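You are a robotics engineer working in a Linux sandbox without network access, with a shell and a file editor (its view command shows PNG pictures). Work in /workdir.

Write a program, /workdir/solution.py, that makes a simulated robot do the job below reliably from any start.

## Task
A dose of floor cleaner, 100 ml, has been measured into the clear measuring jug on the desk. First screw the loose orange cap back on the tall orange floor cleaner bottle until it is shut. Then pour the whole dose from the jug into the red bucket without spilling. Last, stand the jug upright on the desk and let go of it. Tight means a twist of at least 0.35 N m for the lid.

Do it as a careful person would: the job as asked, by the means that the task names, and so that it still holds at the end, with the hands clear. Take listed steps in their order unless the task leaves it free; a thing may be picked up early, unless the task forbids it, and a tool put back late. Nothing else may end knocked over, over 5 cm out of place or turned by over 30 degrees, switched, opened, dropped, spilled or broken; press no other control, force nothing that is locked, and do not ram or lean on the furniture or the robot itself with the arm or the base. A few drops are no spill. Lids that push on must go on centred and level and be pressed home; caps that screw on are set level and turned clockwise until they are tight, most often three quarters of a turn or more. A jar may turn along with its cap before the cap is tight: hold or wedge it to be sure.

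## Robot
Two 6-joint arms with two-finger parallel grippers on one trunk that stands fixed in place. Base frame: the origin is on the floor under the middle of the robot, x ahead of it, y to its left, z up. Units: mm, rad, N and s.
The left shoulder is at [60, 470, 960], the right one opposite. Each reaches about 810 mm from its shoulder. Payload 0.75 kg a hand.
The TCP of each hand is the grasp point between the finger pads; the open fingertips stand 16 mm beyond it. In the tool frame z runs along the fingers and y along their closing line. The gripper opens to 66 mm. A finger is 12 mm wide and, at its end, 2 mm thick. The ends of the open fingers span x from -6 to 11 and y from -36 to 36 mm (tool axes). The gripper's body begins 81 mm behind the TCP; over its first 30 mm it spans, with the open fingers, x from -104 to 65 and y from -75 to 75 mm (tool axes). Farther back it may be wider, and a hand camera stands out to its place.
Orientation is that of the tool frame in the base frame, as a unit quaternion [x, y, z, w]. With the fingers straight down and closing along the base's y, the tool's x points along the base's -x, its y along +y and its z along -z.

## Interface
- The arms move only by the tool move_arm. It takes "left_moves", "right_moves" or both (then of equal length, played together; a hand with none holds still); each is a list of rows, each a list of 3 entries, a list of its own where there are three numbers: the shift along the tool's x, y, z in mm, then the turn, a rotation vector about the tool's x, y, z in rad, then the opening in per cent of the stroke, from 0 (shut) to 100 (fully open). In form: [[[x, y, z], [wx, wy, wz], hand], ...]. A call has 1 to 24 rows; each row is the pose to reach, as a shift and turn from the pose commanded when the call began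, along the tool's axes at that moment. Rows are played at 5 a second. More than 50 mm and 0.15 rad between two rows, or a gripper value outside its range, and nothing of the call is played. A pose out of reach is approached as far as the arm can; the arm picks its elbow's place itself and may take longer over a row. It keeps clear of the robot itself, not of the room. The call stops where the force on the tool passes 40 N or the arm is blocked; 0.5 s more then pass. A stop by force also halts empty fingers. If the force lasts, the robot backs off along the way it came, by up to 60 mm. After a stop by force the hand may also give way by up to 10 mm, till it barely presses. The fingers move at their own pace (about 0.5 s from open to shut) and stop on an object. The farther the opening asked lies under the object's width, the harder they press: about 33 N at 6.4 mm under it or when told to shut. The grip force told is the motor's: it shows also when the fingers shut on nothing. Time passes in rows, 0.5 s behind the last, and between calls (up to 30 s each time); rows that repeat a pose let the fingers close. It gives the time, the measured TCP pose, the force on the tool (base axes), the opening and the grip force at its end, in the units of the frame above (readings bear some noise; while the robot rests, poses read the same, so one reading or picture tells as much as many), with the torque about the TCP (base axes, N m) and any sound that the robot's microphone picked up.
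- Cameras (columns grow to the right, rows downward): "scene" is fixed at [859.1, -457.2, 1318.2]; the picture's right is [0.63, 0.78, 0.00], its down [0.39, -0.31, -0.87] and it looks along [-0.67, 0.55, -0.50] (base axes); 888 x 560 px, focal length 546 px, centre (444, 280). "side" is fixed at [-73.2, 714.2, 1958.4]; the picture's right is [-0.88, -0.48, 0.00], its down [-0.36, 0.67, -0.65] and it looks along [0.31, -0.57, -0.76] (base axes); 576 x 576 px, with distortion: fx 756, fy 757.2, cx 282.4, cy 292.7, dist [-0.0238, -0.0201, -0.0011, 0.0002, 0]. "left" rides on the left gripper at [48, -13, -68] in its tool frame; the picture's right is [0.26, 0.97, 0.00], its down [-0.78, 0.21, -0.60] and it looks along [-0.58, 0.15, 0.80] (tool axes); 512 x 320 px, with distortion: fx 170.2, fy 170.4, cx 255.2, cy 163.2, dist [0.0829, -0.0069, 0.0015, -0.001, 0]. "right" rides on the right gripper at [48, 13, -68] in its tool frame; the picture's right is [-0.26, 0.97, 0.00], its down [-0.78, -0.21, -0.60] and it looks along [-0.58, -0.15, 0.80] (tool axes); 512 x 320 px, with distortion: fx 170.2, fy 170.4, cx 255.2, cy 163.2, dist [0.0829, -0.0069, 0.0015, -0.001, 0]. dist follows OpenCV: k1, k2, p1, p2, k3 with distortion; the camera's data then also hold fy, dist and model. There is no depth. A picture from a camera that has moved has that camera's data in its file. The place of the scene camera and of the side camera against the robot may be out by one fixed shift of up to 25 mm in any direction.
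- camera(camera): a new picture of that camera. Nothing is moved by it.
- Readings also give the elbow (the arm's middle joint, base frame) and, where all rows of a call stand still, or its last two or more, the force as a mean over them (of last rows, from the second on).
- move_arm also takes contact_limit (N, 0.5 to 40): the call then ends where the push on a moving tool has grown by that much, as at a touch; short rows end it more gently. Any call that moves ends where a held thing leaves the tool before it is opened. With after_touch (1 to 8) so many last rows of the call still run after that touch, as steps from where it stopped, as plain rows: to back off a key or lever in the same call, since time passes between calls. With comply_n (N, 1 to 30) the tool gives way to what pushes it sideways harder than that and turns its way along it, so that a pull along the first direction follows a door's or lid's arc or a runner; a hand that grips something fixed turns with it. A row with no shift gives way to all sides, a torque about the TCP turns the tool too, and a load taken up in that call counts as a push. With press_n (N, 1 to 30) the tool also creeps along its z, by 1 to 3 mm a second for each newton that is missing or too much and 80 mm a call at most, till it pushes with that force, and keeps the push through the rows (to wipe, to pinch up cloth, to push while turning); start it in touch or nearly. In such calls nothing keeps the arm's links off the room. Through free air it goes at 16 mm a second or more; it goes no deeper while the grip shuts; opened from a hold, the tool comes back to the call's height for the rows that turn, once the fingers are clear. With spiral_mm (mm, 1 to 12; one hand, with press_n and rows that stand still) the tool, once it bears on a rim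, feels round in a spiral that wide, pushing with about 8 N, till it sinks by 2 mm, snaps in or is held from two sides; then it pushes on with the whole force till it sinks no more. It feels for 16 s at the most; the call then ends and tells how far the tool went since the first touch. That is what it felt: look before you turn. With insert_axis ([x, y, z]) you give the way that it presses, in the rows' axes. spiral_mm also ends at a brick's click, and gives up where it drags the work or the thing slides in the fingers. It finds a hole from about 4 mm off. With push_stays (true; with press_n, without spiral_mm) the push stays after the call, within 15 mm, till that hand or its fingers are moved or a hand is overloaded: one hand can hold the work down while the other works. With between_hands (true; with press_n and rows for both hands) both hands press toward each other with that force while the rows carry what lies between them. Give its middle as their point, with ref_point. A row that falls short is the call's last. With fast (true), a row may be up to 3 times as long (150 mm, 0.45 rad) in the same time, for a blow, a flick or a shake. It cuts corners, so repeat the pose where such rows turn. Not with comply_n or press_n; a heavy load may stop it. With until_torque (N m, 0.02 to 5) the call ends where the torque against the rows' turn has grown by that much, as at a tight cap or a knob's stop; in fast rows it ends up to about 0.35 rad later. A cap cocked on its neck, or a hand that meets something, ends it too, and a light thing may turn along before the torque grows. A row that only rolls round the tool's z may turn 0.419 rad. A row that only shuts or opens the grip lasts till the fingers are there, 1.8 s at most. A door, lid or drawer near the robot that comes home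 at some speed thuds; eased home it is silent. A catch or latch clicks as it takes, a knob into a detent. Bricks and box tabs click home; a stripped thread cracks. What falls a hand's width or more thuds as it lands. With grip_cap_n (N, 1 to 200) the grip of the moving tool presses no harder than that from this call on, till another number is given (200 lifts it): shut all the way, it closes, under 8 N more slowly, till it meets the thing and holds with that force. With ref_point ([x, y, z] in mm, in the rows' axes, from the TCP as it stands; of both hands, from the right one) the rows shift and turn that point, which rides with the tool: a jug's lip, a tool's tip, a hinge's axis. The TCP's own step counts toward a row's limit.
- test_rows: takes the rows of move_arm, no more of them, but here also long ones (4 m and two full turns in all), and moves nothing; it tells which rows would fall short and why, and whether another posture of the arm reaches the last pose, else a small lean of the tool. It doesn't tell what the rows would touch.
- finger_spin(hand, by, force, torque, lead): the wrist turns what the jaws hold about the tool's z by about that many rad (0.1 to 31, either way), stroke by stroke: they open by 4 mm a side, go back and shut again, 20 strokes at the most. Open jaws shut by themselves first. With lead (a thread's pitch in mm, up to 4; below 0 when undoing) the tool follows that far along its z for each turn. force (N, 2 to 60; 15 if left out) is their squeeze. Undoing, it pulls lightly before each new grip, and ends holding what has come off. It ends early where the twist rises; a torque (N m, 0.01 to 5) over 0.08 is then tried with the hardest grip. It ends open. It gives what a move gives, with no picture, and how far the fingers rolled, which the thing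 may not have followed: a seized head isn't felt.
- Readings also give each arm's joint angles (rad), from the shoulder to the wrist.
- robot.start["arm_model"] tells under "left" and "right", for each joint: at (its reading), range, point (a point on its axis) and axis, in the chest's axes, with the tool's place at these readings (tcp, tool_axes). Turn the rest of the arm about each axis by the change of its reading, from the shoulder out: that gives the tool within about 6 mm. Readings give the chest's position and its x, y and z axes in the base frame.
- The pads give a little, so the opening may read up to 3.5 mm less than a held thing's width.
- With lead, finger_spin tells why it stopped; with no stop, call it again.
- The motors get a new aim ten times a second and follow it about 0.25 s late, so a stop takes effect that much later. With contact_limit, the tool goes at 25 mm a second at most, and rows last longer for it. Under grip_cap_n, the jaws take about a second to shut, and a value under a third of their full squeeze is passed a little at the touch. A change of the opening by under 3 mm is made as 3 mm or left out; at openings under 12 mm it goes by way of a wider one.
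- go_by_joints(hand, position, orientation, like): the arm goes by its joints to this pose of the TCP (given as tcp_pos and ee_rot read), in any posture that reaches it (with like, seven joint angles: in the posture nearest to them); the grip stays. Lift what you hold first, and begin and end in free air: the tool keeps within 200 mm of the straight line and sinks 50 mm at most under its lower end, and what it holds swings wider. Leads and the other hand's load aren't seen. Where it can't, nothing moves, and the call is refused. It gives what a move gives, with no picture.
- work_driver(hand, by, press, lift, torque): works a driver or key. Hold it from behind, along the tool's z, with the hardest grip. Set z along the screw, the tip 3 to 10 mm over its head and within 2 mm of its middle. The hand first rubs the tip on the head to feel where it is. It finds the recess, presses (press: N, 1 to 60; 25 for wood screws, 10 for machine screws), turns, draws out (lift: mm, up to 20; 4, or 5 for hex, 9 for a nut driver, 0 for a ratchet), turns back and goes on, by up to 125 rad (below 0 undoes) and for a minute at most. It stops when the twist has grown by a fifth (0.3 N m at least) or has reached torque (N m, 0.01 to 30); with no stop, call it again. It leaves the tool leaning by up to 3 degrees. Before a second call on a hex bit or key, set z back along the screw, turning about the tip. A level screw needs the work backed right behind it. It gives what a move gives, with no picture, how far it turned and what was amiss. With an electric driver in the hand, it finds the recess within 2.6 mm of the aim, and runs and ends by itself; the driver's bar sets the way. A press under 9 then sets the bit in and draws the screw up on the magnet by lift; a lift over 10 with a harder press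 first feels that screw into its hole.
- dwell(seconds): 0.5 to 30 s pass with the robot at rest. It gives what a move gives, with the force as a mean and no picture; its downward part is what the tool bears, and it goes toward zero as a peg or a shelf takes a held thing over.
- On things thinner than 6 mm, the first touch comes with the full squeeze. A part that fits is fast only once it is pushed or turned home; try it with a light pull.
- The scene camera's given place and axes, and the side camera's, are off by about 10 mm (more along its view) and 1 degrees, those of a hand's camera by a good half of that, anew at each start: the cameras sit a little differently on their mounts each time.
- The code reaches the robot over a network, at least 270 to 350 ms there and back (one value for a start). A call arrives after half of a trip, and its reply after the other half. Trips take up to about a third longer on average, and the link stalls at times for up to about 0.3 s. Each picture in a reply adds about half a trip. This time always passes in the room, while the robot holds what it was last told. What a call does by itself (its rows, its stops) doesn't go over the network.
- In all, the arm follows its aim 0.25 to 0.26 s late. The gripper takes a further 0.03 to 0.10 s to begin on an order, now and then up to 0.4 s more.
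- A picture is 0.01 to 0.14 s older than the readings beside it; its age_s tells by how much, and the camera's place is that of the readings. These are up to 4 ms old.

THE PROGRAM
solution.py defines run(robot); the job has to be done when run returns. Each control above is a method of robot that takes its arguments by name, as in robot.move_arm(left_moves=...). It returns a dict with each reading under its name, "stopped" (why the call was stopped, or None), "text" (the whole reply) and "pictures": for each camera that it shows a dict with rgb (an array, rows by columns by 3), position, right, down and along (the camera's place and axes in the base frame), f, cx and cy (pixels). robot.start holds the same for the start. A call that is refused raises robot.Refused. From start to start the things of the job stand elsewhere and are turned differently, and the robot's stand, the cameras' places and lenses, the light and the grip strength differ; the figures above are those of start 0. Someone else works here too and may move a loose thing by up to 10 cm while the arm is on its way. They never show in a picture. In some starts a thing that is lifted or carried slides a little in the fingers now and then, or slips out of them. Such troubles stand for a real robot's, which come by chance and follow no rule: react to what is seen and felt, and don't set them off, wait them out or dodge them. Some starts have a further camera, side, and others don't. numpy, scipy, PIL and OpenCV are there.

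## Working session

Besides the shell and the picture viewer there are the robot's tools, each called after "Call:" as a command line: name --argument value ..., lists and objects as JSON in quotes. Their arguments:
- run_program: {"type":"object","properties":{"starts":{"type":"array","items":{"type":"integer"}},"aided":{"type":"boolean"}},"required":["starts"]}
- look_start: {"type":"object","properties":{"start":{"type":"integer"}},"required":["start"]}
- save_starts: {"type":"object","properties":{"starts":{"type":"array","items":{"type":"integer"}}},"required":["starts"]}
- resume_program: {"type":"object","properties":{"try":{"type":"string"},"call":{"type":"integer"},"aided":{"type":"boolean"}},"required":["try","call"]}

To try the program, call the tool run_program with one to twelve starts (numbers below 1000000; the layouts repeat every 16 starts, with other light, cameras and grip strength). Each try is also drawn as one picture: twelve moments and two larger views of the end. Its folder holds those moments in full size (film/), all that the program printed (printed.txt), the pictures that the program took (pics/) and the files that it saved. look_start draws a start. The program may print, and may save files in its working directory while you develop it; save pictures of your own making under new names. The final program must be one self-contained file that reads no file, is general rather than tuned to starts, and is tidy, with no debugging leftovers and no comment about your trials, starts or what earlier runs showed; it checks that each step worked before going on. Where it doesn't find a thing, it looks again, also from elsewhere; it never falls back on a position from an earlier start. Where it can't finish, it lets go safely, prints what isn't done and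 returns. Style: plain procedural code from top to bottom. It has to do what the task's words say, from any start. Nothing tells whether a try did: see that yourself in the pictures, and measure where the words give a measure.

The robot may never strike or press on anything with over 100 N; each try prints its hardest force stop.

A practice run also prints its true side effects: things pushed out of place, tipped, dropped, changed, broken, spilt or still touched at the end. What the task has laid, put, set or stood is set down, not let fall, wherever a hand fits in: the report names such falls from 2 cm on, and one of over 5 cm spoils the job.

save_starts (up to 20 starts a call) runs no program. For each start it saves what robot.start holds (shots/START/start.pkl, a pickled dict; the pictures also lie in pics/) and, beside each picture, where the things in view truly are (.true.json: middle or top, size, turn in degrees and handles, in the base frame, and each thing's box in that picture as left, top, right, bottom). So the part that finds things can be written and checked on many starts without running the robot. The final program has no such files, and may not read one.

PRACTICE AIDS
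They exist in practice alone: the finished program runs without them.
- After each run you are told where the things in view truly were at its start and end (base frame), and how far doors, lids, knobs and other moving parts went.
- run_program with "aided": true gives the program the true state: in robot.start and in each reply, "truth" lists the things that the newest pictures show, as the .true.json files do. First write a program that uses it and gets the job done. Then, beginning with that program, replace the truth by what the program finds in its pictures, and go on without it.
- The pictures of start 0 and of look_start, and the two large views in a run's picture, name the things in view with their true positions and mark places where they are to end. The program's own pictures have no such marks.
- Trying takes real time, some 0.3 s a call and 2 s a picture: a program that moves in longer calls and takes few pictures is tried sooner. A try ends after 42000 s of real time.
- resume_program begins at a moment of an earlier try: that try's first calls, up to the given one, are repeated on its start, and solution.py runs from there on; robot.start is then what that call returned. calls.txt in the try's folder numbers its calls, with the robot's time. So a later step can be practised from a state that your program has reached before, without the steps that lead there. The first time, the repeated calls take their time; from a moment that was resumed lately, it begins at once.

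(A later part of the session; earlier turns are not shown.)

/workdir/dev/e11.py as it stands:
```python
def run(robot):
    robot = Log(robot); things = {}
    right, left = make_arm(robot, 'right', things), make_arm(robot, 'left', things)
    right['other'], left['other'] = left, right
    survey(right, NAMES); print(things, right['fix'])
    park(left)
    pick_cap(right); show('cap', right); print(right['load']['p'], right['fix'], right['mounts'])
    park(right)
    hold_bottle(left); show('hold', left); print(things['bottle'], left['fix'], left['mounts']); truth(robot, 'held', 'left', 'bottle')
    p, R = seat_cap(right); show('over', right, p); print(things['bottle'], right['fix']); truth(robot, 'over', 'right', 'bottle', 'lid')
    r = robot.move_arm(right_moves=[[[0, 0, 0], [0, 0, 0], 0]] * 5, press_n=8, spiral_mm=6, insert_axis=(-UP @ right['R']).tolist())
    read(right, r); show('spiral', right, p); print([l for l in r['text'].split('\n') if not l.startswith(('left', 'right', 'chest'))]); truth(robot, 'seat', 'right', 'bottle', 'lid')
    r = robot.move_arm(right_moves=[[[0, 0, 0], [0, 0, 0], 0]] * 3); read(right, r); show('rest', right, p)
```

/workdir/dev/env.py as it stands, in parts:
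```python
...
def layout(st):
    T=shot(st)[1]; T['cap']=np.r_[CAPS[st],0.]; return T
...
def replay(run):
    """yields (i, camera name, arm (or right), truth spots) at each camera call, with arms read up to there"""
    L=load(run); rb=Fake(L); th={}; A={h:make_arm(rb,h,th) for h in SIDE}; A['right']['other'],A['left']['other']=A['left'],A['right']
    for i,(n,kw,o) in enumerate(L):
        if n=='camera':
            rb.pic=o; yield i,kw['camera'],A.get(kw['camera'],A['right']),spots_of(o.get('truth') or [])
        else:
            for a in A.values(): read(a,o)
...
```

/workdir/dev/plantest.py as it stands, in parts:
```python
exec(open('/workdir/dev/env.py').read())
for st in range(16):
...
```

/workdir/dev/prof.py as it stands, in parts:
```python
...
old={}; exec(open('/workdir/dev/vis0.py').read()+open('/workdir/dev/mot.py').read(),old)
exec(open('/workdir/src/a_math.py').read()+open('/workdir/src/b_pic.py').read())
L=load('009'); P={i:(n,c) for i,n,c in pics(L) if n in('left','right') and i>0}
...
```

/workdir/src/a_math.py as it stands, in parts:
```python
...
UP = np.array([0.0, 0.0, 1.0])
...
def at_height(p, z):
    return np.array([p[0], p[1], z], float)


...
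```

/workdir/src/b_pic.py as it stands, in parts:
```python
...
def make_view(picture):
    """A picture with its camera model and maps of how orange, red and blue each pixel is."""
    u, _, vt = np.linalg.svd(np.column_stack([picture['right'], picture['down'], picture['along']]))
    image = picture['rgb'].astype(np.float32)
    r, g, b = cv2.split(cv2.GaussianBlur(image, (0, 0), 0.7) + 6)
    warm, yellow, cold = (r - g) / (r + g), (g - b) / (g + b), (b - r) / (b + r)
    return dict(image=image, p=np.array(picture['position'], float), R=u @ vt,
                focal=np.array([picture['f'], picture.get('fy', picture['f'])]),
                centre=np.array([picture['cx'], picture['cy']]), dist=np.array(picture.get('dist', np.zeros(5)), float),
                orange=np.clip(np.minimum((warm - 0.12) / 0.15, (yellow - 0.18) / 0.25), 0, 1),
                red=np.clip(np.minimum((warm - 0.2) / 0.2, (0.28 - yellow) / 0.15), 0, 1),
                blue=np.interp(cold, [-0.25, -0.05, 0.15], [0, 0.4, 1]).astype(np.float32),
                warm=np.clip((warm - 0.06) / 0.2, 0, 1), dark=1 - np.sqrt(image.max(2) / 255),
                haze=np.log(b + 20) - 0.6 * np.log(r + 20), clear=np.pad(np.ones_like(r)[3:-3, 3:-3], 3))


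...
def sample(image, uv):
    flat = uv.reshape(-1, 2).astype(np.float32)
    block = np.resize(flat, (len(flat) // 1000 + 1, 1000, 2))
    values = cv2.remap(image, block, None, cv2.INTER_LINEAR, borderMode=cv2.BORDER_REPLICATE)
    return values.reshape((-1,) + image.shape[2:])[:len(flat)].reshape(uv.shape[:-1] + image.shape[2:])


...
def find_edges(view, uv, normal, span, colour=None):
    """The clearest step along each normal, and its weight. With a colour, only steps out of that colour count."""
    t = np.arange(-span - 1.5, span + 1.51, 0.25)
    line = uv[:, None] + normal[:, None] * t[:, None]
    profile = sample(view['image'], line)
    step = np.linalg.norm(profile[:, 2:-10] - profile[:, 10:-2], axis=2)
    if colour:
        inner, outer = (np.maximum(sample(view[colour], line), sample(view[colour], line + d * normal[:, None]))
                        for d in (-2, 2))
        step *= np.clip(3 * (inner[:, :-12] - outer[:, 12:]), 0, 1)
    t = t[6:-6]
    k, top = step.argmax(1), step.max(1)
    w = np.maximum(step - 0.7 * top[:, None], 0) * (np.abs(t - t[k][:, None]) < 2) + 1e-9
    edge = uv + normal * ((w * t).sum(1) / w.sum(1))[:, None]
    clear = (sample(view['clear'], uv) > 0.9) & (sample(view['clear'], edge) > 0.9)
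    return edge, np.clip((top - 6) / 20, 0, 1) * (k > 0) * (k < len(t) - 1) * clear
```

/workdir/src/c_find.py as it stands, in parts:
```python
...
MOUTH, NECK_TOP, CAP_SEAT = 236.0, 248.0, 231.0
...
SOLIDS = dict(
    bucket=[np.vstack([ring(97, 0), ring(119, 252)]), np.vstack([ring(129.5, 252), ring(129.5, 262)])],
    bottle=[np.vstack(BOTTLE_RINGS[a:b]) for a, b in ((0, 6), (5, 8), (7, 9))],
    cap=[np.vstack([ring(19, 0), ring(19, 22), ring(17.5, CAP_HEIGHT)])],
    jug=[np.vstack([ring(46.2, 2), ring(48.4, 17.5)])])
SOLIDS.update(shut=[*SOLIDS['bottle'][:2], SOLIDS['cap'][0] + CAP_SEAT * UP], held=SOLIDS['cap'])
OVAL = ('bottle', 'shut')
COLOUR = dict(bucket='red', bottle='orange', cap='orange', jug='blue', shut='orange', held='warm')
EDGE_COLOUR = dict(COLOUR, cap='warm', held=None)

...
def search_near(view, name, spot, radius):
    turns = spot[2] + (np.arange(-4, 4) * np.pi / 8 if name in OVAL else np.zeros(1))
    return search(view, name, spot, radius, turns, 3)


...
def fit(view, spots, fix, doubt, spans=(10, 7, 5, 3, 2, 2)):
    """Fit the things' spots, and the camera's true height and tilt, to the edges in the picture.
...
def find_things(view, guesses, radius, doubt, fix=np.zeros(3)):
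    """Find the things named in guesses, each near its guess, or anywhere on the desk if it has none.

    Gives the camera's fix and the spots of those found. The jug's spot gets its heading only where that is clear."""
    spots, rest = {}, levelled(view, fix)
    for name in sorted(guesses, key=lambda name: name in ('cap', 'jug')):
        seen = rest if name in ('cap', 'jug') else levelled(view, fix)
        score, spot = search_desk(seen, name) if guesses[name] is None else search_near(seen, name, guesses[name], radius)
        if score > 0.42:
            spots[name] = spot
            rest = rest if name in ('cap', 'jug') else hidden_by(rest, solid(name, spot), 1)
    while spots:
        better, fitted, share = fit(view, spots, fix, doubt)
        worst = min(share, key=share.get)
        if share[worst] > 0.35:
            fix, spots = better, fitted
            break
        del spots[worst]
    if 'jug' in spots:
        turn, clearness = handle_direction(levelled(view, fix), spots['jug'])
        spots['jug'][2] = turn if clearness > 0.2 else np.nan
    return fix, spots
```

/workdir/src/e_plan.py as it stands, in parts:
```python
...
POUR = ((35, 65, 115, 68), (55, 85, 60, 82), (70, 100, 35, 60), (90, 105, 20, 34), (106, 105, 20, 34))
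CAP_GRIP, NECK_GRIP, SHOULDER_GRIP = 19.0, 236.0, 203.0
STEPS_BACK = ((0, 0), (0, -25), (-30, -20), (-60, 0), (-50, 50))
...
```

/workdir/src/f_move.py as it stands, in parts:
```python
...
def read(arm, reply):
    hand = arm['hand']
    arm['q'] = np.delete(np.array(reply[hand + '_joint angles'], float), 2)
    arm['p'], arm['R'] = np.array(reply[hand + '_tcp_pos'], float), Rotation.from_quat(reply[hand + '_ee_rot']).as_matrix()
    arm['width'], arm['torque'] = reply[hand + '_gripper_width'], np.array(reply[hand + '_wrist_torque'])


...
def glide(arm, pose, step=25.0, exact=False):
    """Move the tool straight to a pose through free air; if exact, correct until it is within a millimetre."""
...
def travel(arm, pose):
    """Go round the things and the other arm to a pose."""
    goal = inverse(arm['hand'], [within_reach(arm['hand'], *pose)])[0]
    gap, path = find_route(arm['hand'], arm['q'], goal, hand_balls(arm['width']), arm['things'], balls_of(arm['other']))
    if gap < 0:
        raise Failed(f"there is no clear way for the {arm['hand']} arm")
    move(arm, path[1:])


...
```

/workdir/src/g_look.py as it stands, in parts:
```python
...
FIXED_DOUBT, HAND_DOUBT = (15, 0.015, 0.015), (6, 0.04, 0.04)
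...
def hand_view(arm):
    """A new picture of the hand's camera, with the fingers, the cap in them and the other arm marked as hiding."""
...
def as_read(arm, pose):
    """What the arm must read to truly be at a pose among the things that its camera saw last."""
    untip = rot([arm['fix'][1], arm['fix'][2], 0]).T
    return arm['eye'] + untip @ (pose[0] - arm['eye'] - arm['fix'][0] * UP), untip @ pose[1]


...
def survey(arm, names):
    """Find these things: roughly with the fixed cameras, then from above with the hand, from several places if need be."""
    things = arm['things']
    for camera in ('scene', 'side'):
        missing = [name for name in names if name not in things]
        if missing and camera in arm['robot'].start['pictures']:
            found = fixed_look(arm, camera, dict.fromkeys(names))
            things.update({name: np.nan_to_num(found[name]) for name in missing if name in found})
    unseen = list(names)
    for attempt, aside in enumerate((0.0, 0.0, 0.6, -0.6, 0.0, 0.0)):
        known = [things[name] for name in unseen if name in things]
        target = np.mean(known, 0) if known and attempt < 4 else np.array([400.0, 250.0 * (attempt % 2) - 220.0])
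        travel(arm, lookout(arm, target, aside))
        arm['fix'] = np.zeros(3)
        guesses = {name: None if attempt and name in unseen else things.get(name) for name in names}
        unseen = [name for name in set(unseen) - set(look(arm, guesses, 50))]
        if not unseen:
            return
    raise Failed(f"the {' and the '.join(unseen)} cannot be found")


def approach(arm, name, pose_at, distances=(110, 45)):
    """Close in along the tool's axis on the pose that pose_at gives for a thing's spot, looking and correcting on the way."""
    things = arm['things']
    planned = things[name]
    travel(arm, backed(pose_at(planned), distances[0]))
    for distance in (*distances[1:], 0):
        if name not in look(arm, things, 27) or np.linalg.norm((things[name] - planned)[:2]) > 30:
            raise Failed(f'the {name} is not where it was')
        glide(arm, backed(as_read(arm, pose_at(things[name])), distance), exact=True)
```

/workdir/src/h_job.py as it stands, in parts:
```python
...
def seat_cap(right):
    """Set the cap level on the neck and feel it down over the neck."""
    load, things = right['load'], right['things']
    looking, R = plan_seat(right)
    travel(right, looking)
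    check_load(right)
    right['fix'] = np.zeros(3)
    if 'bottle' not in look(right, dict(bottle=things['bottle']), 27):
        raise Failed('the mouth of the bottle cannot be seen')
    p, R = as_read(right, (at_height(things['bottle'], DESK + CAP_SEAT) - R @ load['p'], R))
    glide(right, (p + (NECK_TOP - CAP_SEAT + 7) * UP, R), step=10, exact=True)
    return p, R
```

View /workdir/dev/v.png

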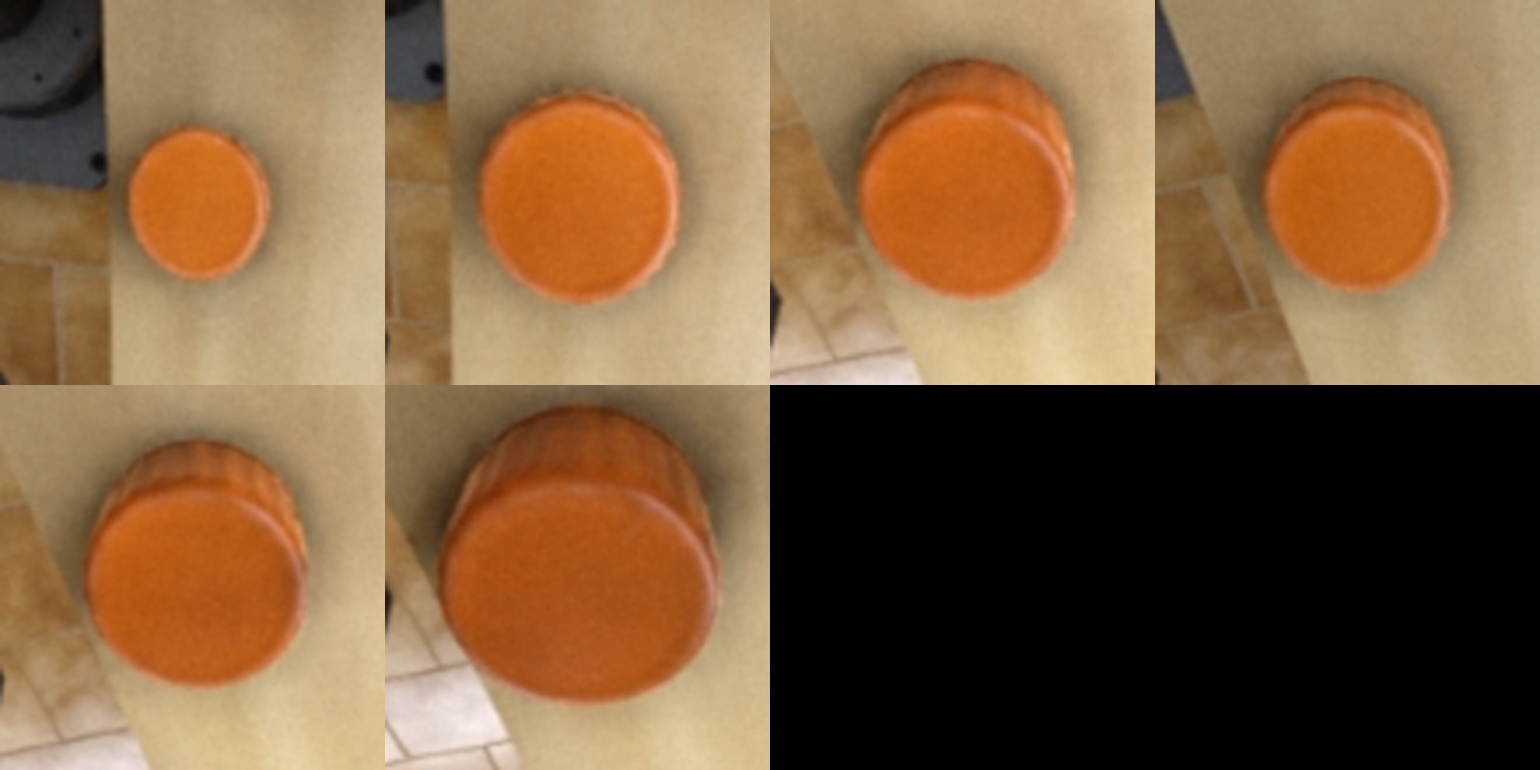

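```bash
cd /workdir && cat > /tmp/t.py <<'E'
exec(open('/workdir/dev/env.py').read())
old=find_edges
def mk(kind):
    def f(view,uv,normal,span,colour=None):
        if colour is None or kind=='rgb': return old(view,uv,normal,span,colour)
        r,g,b=cv2.split(view['image']+6)
        m={'r-g':r-g,'ratio':300*(r-g)/(r+g),'sq':(r-g)/np.sqrt(r+g)*17}[kind]
        return old(dict(view,image=np.dstack([m,m,0*m])),uv,normal,span,colour)
    return f
for run in ('013','011','004'):
  for i,cam,arm,T in replay(run):
    if cam!='right' or arm['width']<60: continue
    v=hand_view(arm); out=[]
    if arm['p'][2]<870:
      for kind in ('r-g','ratio','sq'):
        find_edges=mk(kind)
        sp=search_near(v,'cap',np.array([320,-180,0.]),15)[1]
        fix,s,q=fit(v,dict(cap=sp),np.zeros(3),(8,.001,.001)); out.append('%s %s %.2f'%(kind,np.r_[s['cap'][:2],730-fix[0]].round(1),q['cap']))
    else:
      for kind in ('rgb','sq'):
        find_edges=mk(kind)
        sp=search_near(v,'bottle',layout(1)['bottle'],15)[1]
        fix,s,q=fit(v,dict(bottle=sp),np.zeros(3),HAND_DOUBT); arm['fix']=fix; arm['eye']=v['p']
        out.append('%s %s %s %.2f'%(kind,as_read(arm,(at_height(s['bottle'],966),np.eye(3)))[0].round(1),np.degrees(fix[1:]).round(1),q['bottle']))
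    find_edges=old
    print(run,i,arm['p'].round(),*out)
E
python3 /tmp/t.py
```

```text
013 3 [ 288. -117. 1112.] rgb [359.3 -84.2 966.9] [-0.1  0.1] 0.92 sq [359.1 -84.4 967.3] [-0.  0.] 0.95
013 5 [ 307. -200. 1115.] rgb [366.7 -82.3 964.9] [0.9 0.1] 0.93 sq [366.4 -82.7 965.6] [0.9 0.1] 0.94
013 10 [ 336. -200.  856.] r-g [ 321.6 -182.2  734.3] 1.00 ratio [ 321.9 -181.8  738.5] 0.99 sq [ 321.7 -182.   736.1] 1.00
013 15 [ 323. -189.  794.] r-g [ 320.  -181.   733.9] 0.99 ratio [ 318.8 -181.7  730.7] 0.82 sq [ 320.1 -180.8  734.2] 0.90
011 4 [ 360.  -78. 1101.] rgb [362.7 -81.9 961.7] [0.7 0.9] 0.98 sq [362.5 -81.8 962.5] [0.8 1. ] 1.00
011 7 [ 360.  -79. 1050.] rgb [358.5 -79.4 968.8] [0.7 1. ] 0.98 sq [358.4 -79.4 969. ] [0.9 1. ] 0.99
011 12 [ 359.  -39. 1054.] rgb [355.9 -78.5 968.6] [1.  0.9] 0.95 sq [355.9 -78.4 968.4] [1.  0.9] 0.95
011 17 [ 359. -117. 1049.] rgb [361.  -80.2 966.6] [-0.5  2.3] 0.89 sq [361.  -80.2 966.4] [-0.3  2.6] 0.88
011 22 [ 389.  -78. 1049.] rgb [358.9 -77.6 967.6] [1.  0.8] 0.93 sq [358.8 -77.6 967.8] [1. 1.] 0.95
011 27 [ 358.  -79. 1020.] rgb [357.9 -79.3 968.3] [0.9 1. ] 0.98 sq [357.9 -79.3 968.3] [1.  0.9] 0.97
011 32 [ 361.  -78. 1004.] rgb [357.2 -78.9 968.1] [0.9 1.1] 0.97 sq [357.2 -78.9 968.1] [1.  0.9] 0.96
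011 50 [ 323. -180.  784.] r-g [ 321.2 -179.3  734.9] 1.00 ratio [ 321.1 -179.2  734.7] 0.89 sq [ 321.2 -179.1  735.1] 1.00
004 7 [ 320. -185.  810.] r-g [ 321.6 -179.8  735. ] 0.98 ratio [ 321.8 -179.3  735.8] 0.94 sq [ 321.7 -179.5  735.4] 0.98
004 12 [ 321. -180.  780.] r-g [ 321.  -179.   735.3] 1.00 ratio [ 320.8 -179.1  734.6] 0.89 sq [ 320.8 -179.1  734.8] 0.99
004 18 [ 321. -179.  755.] r-g [ 320.9 -177.8  736.3] 0.99 ratio [ 320.6 -178.4  735.1] 0.87 sq [ 320.7 -178.3  735.3] 0.94
```

```bash
cd /workdir && python3 - <<'E'
s=open('src/b_pic.py').read()
s=s.replace("""    profile = sample(view['image'], line)
    step = np.linalg.norm(profile[:, 2:-10] - profile[:, 10:-2], axis=2)
""","""    profile = np.atleast_3d(sample(view['redness' if colour == 'warm' else 'image'], line))
    step = np.linalg.norm(profile[:, 2:-10] - profile[:, 10:-2], axis=2)
""").replace("dark=1 - np.sqrt(image.max(2) / 255),","redness=1.4 * (image[..., 0] - image[..., 1]),\n                dark=1 - np.sqrt(image.max(2) / 255),")
open('src/b_pic.py','w').write(s)
s=open('src/c_find.py').read()
s=s.replace("""        better, fitted, share = fit(view, spots, fix, doubt)
""","""        tall = set(spots) - {'cap', 'jug'}
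        better, fitted, share = fit(view, spots, fix, doubt if tall else (doubt[0], 0.001, 0.001))
""").replace("SOLIDS.update(shut=[*SOLIDS['bottle'][:2], SOLIDS['cap'][0] + CAP_SEAT * UP], held=SOLIDS['cap'])","SOLIDS['shut'] = [*SOLIDS['bottle'][:2], SOLIDS['cap'][0] + CAP_SEAT * UP]").replace(", held='warm')",")").replace(", held=None)",")")
open('src/c_find.py','w').write(s)
s=open('src/e_plan.py').read()
s=s.replace("CAP_GRIP, NECK_GRIP, SHOULDER_GRIP = 19.0,","CAP_GRIP, NECK_GRIP, SHOULDER_GRIP = 21.0,")
open('src/e_plan.py','w').write(s)
s=open('src/f_move.py').read()
s=s.replace("""clear way for the {arm['hand']} arm")
""","""clear way for the {arm['hand']} arm")
    arm['fix'] = np.zeros(3)
""")
open('src/f_move.py','w').write(s)
s=open('src/g_look.py').read()
s=s.replace("        arm['fix'] = np.zeros(3)\n","").replace("(*distances[1:], 0):","(*distances[1:], 12):")
s+="    glide(arm, as_read(arm, pose_at(things[name])), step=4)\n"
open('src/g_look.py','w').write(s)
s=open('src/h_job.py').read()
s=s.replace("    right['fix'] = np.zeros(3)\n","")
open('src/h_job.py','w').write(s)
E
dev/build.sh dev/log.py dev/e11.py
```

```text
(no output)
```

Call:
run_program --starts '[0]' --aided true

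```text
start 0: the program crashed; ended at 21 s after 10 calls; force stops 0; side effects: none; picture: runs/014_start0/film.png
truly, at the start (base frame, mm): cleaner bottle middle [425.0, -145.0, 854.0], turned -51.0 degrees; measuring jug middle [345.0, -10.0, 802.0], turned 180.0 degrees; bucket middle [421.0, 210.0, 862.0], turned 99.0 degrees; office desk top [400.0, 30.0, 730.0], turned -90.0 degrees; bucket handle middle [544.0, 229.0, 968.0], turned to 93.0 degrees (shut 93.0, open -93.0); printer scan key middle [607.0, -112.0, 922.0], slid to -0.0 (shut 0.0, open 2.0)
truly, at the end (base frame, mm): cleaner bottle middle [425.0, -145.0, 854.0], turned -51.0 degrees; measuring jug middle [345.0, -10.0, 802.0], turned 180.0 degrees; bucket middle [421.0, 210.0, 862.0], turned 99.0 degrees; office desk top [400.0, 30.0, 730.0], turned -90.0 degrees; lid middle [320.0, -230.0, 742.0], turned -90.0 degrees; keyboard space key middle [438.0, -420.0, 746.0], slid to -0.0 (shut 0.0, open 2.0); keyboard z key middle [465.0, -413.0, 746.0], slid to -0.0 (shut 0.0, open 2.0); keyboard x key middle [464.0, -432.0, 746.0], slid to -0.0 (shut 0.0, open 2.0); keyboard a key middle [484.0, -410.0, 746.0], slid to -0.0 (shut 0.0, open 2.0); keyboard s key middle [483.0, -429.0, 746.0], slid to -0.0 (shut 0.0, open 2.0); keyboard save key middle [435.0, -472.0, 746.0], slid to -0.0 (shut 0.0, open 2.0); keyboard c key middle [462.0, -451.0, 746.0], slid to -0.0 (shut 0.0, open 2.0); keyboard q key middle [504.0, -408.0, 746.0], slid to -0.0 (shut 0.0, open 2.0); keyboard d key middle [482.0, -448.0, 746.0], slid to -0.0 (shut 0.0, open 2.0); keyboard w key middle [502.0, -427.0, 746.0], slid to -0.0 (shut 0.0, open 2.0); keyboard v key middle [461.0, -470.0,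 746.0], slid to -0.0 (shut 0.0, open 2.0)
truly, parts that move: bucket handle turns from 93 (shut) to -93 (open) degrees: 93 at the start, 93 to 93 on the way, 93 at the end; printer scan key slides from 0 (shut) to 2 (open) mm: -0 at the start, -0 to -0 on the way, -0 at the end; printer copy key slides from 0 (shut) to 2 (open) mm: -0 at the start, -0 to -0 on the way, -0 at the end; printer power key slides from 0 (shut) to 2 (open) mm: -0 at the start, -0 to -0 on the way, -0 at the end; ink hatch turns from 0 (shut) to 95 (open) degrees: -0 at the start, -0 to -0 on the way, -0 at the end; keyboard space key slides from 0 (shut) to 2 (open) mm: -0 at the start, -0 to -0 on the way, -0 at the end; keyboard z key slides from 0 (shut) to 2 (open) mm: -0 at the start, -0 to -0 on the way, -0 at the end; keyboard a key slides from 0 (shut) to 2 (open) mm: -0 at the start, -0 to -0 on the way, -0 at the end
{'bucket': array([424.28, 203.92,   0.11]), 'bottle': array([ 404.7 , -156.94,    2.31]), 'jug': array([326.74, -27.26,   0.  ]), 'cap': array([ 283.15, -248.41,    0.03])} [ 8.1  -0.08  0.05]
Traceback (most recent call last):
  File "solution.py", line 984, in run
    pick_cap(right); show('cap', right); print(right['load']['p'], right['fix'], right['mounts'])
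    ~~~~~~~~^^^^^^^
  File "solution.py", line 914, in pick_cap
    approach(right, 'cap', lambda spot: (at_height(spot, DESK + CAP_GRIP), R))
    ~~~~~~~~^^^^^^^^^^^^^^^^^^^^^^^^^^^^^^^^^^^^^^^^^^^^^^^^^^^^^^^^^^^^^^^^^^
  File "solution.py", line 859, in approach
    raise Failed(f'the {name} is not where it was')
<run_path>.Failed: the cap is not where it was
```

```bash
cd /workdir && cat dev/build.sh && wc -l src/*.py dev/*.py && cat src/a_math.py src/b_pic.py src/c_find.py
```

```text
#!/bin/sh
cd /workdir && cat $(for f in src/*.py; do echo $f; done) "$@" > solution.py && python3 -m py_compile solution.py && rm -rf __pycache__
   70 src/a_math.py
   90 src/b_pic.py
  145 src/c_find.py
   90 src/d_kin.py
  212 src/e_plan.py
  132 src/f_move.py
  122 src/g_look.py
   95 src/h_job.py
   73 dev/base.py
   28 dev/calib.py
   12 dev/db.py
   19 dev/db2.py
   19 dev/e1.py
   24 dev/e10.py
   13 dev/e11.py
   28 dev/e2.py
   25 dev/e3.py
   17 dev/e4.py
   10 dev/e5.py
   19 dev/e6.py
   11 dev/e7.py
   38 dev/e8.py
   28 dev/e9.py
   46 dev/env.py
   51 dev/fing.py
   21 dev/log.py
  150 dev/mot.py
   14 dev/plantest.py
   56 dev/prof.py
   34 dev/tools.py
   95 dev/vis0.py
 1787 total
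"""Screw the cap on the cleaner bottle, pour the jug into the bucket and stand the jug back on the desk.

Lengths are in mm and angles in rad. A pose is a pair (position, rotation matrix) in the base frame.
"""
from itertools import product

import cv2
import numpy as np
from scipy.spatial.distance import cdist
from scipy.spatial.transform import Rotation

UP = np.array([0.0, 0.0, 1.0])


# ---------------------------------------------------------------- small geometry

def unit(v):
    return np.asarray(v, float) / np.maximum(np.linalg.norm(v, axis=-1, keepdims=True), 1e-9)


def wrap(angle):
    return (angle + np.pi) % (2 * np.pi) - np.pi


def heading(v):
    return np.arctan2(v[..., 1], v[..., 0])


def toward(angle):
    return np.array([np.cos(angle), np.sin(angle), 0.0])


def at_height(p, z):
    return np.array([p[0], p[1], z], float)


def rot(vector):
    return Rotation.from_rotvec(vector).as_matrix()


def rot_vector(R):
    return Rotation.from_matrix(R).as_rotvec()


def rot_y(angle):
    return rot(np.multiply.outer(angle, [0.0, 1.0, 0.0]))


def rot_z(angle):
    return rot(np.multiply.outer(angle, UP))


def ring(a, z, b=None, power=2.0, n=72):
    """Points of a level circle, or of a rounded oval with half axes a and b."""
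    t = np.arange(n) * 2 * np.pi / n
    r = (np.abs(np.cos(t)) ** power + np.abs(np.sin(t)) ** power) ** (-1 / power)
    return np.column_stack([a * r * np.cos(t), (b or a) * r * np.sin(t), np.full(n, float(z))])


def solve(residual, x, prior, sigma, steps=3):
    """Robust Gauss-Newton fit with a Gaussian prior; residuals are in units of their noise."""
    x, sigma = np.array(x, float), np.asarray(sigma, float)
    for _ in range(steps):
        r = residual(x)
        J = np.column_stack([(residual(x + 1e-3 * d) - r) * 1e3 for d in np.diag(sigma)])
        w = 1 / (1 + (r / 2) ** 2)
        x = x - sigma * np.linalg.solve(J.T @ (J * w[:, None]) + np.eye(len(x)), J.T @ (w * r) + (x - prior) / sigma)
    return x


# ---------------------------------------------------------------- pictures

def make_view(picture):
    """A picture with its camera model and maps of how orange, red and blue each pixel is."""
    u, _, vt = np.linalg.svd(np.column_stack([picture['right'], picture['down'], picture['along']]))
    image = picture['rgb'].astype(np.float32)
    r, g, b = cv2.split(cv2.GaussianBlur(image, (0, 0), 0.7) + 6)
    warm, yellow, cold = (r - g) / (r + g), (g - b) / (g + b), (b - r) / (b + r)
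    return dict(image=image, p=np.array(picture['position'], float), R=u @ vt,
                focal=np.array([picture['f'], picture.get('fy', picture['f'])]),
                centre=np.array([picture['cx'], picture['cy']]), dist=np.array(picture.get('dist', np.zeros(5)), float),
                orange=np.clip(np.minimum((warm - 0.12) / 0.15, (yellow - 0.18) / 0.25), 0, 1),
                red=np.clip(np.minimum((warm - 0.2) / 0.2, (0.28 - yellow) / 0.15), 0, 1),
                blue=np.interp(cold, [-0.25, -0.05, 0.15], [0, 0.4, 1]).astype(np.float32),
                warm=np.clip((warm - 0.06) / 0.2, 0, 1), redness=1.4 * (image[..., 0] - image[..., 1]),
                dark=1 - np.sqrt(image.max(2) / 255),
                haze=np.log(b + 20) - 0.6 * np.log(r + 20), clear=np.pad(np.ones_like(r)[3:-3, 3:-3], 3))


def project(view, points):
    X = (points - view['p']) @ view['R']
    depth = np.maximum(X[..., 2], 0.35 * np.hypot(X[..., 0], X[..., 1]) + 1e-6)
    x, y = X[..., 0] / depth, X[..., 1] / depth
    k1, k2, p1, p2, k3 = view['dist']
    q = np.minimum(x * x + y * y, 4)
    s = 1 + q * (k1 + q * (k2 + q * k3))
    return view['centre'] + view['focal'] * np.stack([x * s + 2 * p1 * x * y + p2 * (q + 2 * x * x),
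                                                      y * s + 2 * p2 * x * y + p1 * (q + 2 * y * y)], -1)


def sample(image, uv):
    flat = uv.reshape(-1, 2).astype(np.float32)
    block = np.resize(flat, (len(flat) // 1000 + 1, 1000, 2))
    values = cv2.remap(image, block, None, cv2.INTER_LINEAR, borderMode=cv2.BORDER_REPLICATE)
    return values.reshape((-1,) + image.shape[2:])[:len(flat)].reshape(uv.shape[:-1] + image.shape[2:])


def hidden_by(view, parts, border=3):
    """The view with whatever lies behind these convex parts marked as not clear."""
    clear = view['clear'].copy()
    for part in parts:
        cv2.fillConvexPoly(clear, cv2.convexHull(np.round(project(view, part)).astype(np.int32)), 0.0)
    return dict(view, clear=cv2.erode(clear, np.ones((2 * border + 1,) * 2)))


def normals(uv, ahead):
    along = unit(ahead - uv)
    return np.stack([along[..., 1], -along[..., 0]], -1)


def hull(view, points, n):
    """n evenly spread points on the convex outline of a solid, and their outward normals in the picture."""
    uv = project(view, points)
    k = cv2.convexHull(uv.astype(np.float32), returnPoints=False, clockwise=False)[:, 0]
    k = np.r_[k, k[0]]
    length = np.r_[0, np.cumsum(np.linalg.norm(np.diff(uv[k], axis=0), axis=1) + 1e-9)]
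    s = (np.arange(n) + 0.5) / n * length[-1]
    i = np.searchsorted(length, s) - 1
    share = ((s - length[i]) / (length[i + 1] - length[i]))[:, None]
    return points[k[i]] * (1 - share) + points[k[i + 1]] * share, normals(uv[k[i]], uv[k[i + 1]])


def outline(view, parts, n):
    """The outline of several convex parts taken together."""
    hulls = [hull(view, part, n) for part in parts]
    points, normal = np.vstack([h[0] for h in hulls]), np.vstack([h[1] for h in hulls])
    uv = project(view, points)
    depth = ((uv * normal).sum(1) - uv @ normal.T).reshape(len(uv), len(parts), n).min(2)
    outer = depth.max(1) < 0.3
    return points[outer], normal[outer]


def find_edges(view, uv, normal, span, colour=None):
    """The clearest step along each normal, and its weight. With a colour, only steps out of that colour count."""
    t = np.arange(-span - 1.5, span + 1.51, 0.25)
    line = uv[:, None] + normal[:, None] * t[:, None]
    profile = np.atleast_3d(sample(view['redness' if colour == 'warm' else 'image'], line))
    step = np.linalg.norm(profile[:, 2:-10] - profile[:, 10:-2], axis=2)
    if colour:
        inner, outer = (np.maximum(sample(view[colour], line), sample(view[colour], line + d * normal[:, None]))
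                        for d in (-2, 2))
        step *= np.clip(3 * (inner[:, :-12] - outer[:, 12:]), 0, 1)
    t = t[6:-6]
    k, top = step.argmax(1), step.max(1)
    w = np.maximum(step - 0.7 * top[:, None], 0) * (np.abs(t - t[k][:, None]) < 2) + 1e-9
    edge = uv + normal * ((w * t).sum(1) / w.sum(1))[:, None]
    clear = (sample(view['clear'], uv) > 0.9) & (sample(view['clear'], edge) > 0.9)
    return edge, np.clip((top - 6) / 20, 0, 1) * (k > 0) * (k < len(t) - 1) * clear


# ---------------------------------------------------------------- finding the things

DESK = 730.0
MOUTH, NECK_TOP, CAP_SEAT = 236.0, 248.0, 231.0
CAP_HEIGHT, JUG_HEIGHT, BUCKET_HEIGHT = 24.0, 145.0, 265.0
BOTTLE_RINGS = [ring(a, MOUTH - depth, b, power) for depth, a, b, power in (
    (236, 43.5, 25.2, 2.6), (228, 48.9, 30.2, 2.6), (84, 49.2, 30.5, 2.6), (71, 47.9, 28.8, 2.6), (56, 42.2, 25.2, 2.5),
    (37, 30.1, 21.8, 2.3), (24, 22.7, 18.5, 2.1), (12, 16.5, 16.5, 2), (0, 16.5, 16.5, 2))]
SOLIDS = dict(
    bucket=[np.vstack([ring(97, 0), ring(119, 252)]), np.vstack([ring(129.5, 252), ring(129.5, 262)])],
    bottle=[np.vstack(BOTTLE_RINGS[a:b]) for a, b in ((0, 6), (5, 8), (7, 9))],
    cap=[np.vstack([ring(19, 0), ring(19, 22), ring(17.5, CAP_HEIGHT)])],
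    jug=[np.vstack([ring(46.2, 2), ring(48.4, 17.5)])])
SOLIDS['shut'] = [*SOLIDS['bottle'][:2], SOLIDS['cap'][0] + CAP_SEAT * UP]
OVAL = ('bottle', 'shut')
COLOUR = dict(bucket='red', bottle='orange', cap='orange', jug='blue', shut='orange')
EDGE_COLOUR = dict(COLOUR, cap='warm')


def standing(points, spot):
    """Points of a thing's model when it stands on the desk at spot = (x, y, turn)."""
    c, s = np.cos(spot[2]), np.sin(spot[2])
    return points @ np.array([[c, s, 0], [-s, c, 0], [0, 0, 1]]) + [spot[0], spot[1], DESK]


def solid(name, spot):
    return [standing(part, spot) for part in SOLIDS[name]]


def search(view, name, near, radius, turns, step):
    """The spot within radius of near where the thing's colour best fills its outline and ends there."""
    shifts = np.arange(-radius, radius + 1, step)
    grid = np.stack(np.meshgrid(shifts, shifts, [0.0]), -1).reshape(-1, 1, 3)
    best = 0.0, None
    for turn in turns:
        points, normal = outline(view, solid(name, (*near[:2], turn)), 30)
        inset = normal * np.maximum(1.8, 5 * view['focal'][0] / np.linalg.norm(points - view['p'], axis=1))[:, None]
        uv = project(view, points + grid)
        clear = sample(view['clear'], uv)
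        colour = view[COLOUR[name]]
        inner = (sample(colour, uv - inset) + sample(colour, uv - 2.2 * inset)) / 2
        score = (clear * (inner - sample(colour, uv + inset))).sum(1) / np.maximum(clear.sum(1), 0.6 * len(points))
        if score.max() > best[0]:
            best = score.max(), np.r_[near[:2] + grid[score.argmax(), 0, :2], turn]
    return best


def search_desk(view, name):
    """Search all of the desk that the arms can work on."""
    turns = np.arange(4) * np.pi / 4 if name in OVAL else [0.0]
    tiles = [np.array([x, y], float) for x in range(260, 561, 100) for y in range(-400, 401, 100)]
    score, spot = max((search(view, name, tile, 50, turns, 7) for tile in tiles), key=lambda found: found[0])
    return search_near(view, name, spot, 12) if score > 0 else (score, spot)


def search_near(view, name, spot, radius):
    turns = spot[2] + (np.arange(-4, 4) * np.pi / 8 if name in OVAL else np.zeros(1))
    return search(view, name, spot, radius, turns, 3)


def levelled(view, fix):
    """The view with its camera raised by fix[0] and tipped about x and y by fix[1:]."""
    return dict(view, p=view['p'] + fix[0] * UP, R=rot([fix[1], fix[2], 0]) @ view['R'])


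def edge_model(view, name, spot):
    """Model points of a thing's edges in this view, with their normals and the colour that ends there."""
    points, normal = outline(view, solid(name, spot), 50 if name in OVAL else 90)
    edges = [((points - [spot[0], spot[1], DESK]) @ rot_z(spot[2]), normal, EDGE_COLOUR[name])]
    if name == 'bottle':
        uv = project(view, standing(BOTTLE_RINGS[-1], spot))
        edges.append((BOTTLE_RINGS[-1], normals(uv, np.roll(uv, -1, 0)), None))
    return edges


def fit(view, spots, fix, doubt, spans=(10, 7, 5, 3, 2, 2)):
    """Fit the things' spots, and the camera's true height and tilt, to the edges in the picture.

    Gives the camera's fix, the spots and, for each thing, the share of its visible edges that matched."""
    names = list(spots)
    x = prior = np.concatenate([fix] + [spots[name] for name in names])
    for span in spans:
        seen, found = levelled(view, x[:3]), []
        for k, name in enumerate(names, 1):
            for points, normal, colour in edge_model(seen, name, x[3 * k:3 * k + 3]):
                uv = project(seen, standing(points, x[3 * k:3 * k + 3]))
                found.append((k, points, normal, *find_edges(view, uv, normal, span, colour), sample(view['clear'], uv)))

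        def misses(x):
            camera = levelled(view, x[:3])
            return np.concatenate([((project(camera, standing(points, x[3 * k:3 * k + 3])) - edge) * normal).sum(1)
                                   for k, points, normal, edge, _, _ in found])

        weight = np.concatenate([f[4] for f in found])
        x = solve(lambda x: misses(x) * weight / (0.2 * span), x, prior, np.r_[doubt, [40, 40, 0.4] * len(names)])
    owner, clear = np.concatenate([np.full(len(f[1]), f[0]) for f in found]), np.concatenate([f[5] for f in found])
    matched = (np.abs(misses(x)) < 1.0) & (weight > 0)
    share = {name: matched[owner == k].sum() / max(clear[owner == k].sum(), 0.4 * np.sum(owner == k))
             for k, name in enumerate(names, 1)}
    return x[:3], {name: x[3 * k:3 * k + 3] for k, name in enumerate(names, 1)}, share


def handle_direction(view, spot):
    """The heading of the jug's spout, from the faint haze of its handle and spout, and how clear that is."""
    bar = np.array([[-r, 0, z] for r, z in ((67, 133), (72, 133), (77, 133), (82, 132), (87, 130), (91, 126), (94, 121))])
    middle = np.vstack([bar + [0, 5, 0], bar - [0, 5, 0], [[64, 0, 145], [66, 0, 145], [68, 0, 145]]])
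    beside = np.vstack([bar, bar, [[62, 0, 145], [64, 0, 145], [66, 0, 145]]])
    turns = np.radians(np.arange(0, 360, 2))
    uv = project(view, np.array([[standing(points, (*spot[:2], turn)) for turn in turns]
                                 for points in (middle, beside + [0, 17, 0], beside - [0, 17, 0])]))
    haze, clear = sample(view['haze'], uv), sample(view['clear'], uv).min(0)
    left, right = haze[0] - haze[1], haze[0] - haze[2]
    on_liquid = sample(view['blue'], uv[1:]).min(0) > 0.7
    ridge = np.where(on_liquid, np.minimum(np.abs(left), np.abs(right)) * (left * right > 0), np.minimum(left, right))
    score = (np.clip(ridge / 0.08, -0.3, 1) * clear).mean(1)
    apart = wrap(turns - turns[score.argmax()])
    weight = np.maximum(score - 0.7 * score.max(), 0) * (np.abs(apart) < 0.25) + 1e-9 * (apart == 0)
    return turns[score.argmax()] + apart @ weight / weight.sum(), score.max() - score[np.abs(apart) > 0.35].max()


def find_things(view, guesses, radius, doubt, fix=np.zeros(3)):
    """Find the things named in guesses, each near its guess, or anywhere on the desk if it has none.

    Gives the camera's fix and the spots of those found. The jug's spot gets its heading only where that is clear."""
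    spots, rest = {}, levelled(view, fix)
    for name in sorted(guesses, key=lambda name: name in ('cap', 'jug')):
        seen = rest if name in ('cap', 'jug') else levelled(view, fix)
        score, spot = search_desk(seen, name) if guesses[name] is None else search_near(seen, name, guesses[name], radius)
        if score > 0.42:
            spots[name] = spot
            rest = rest if name in ('cap', 'jug') else hidden_by(rest, solid(name, spot), 1)
    while spots:
        tall = set(spots) - {'cap', 'jug'}
        better, fitted, share = fit(view, spots, fix, doubt if tall else (doubt[0], 0.001, 0.001))
        worst = min(share, key=share.get)
        if share[worst] > 0.35:
            fix, spots = better, fitted
            break
        del spots[worst]
    if 'jug' in spots:
        turn, clearness = handle_direction(levelled(view, fix), spots['jug'])
        spots['jug'][2] = turn if clearness > 0.2 else np.nan
    return fix, spots
```

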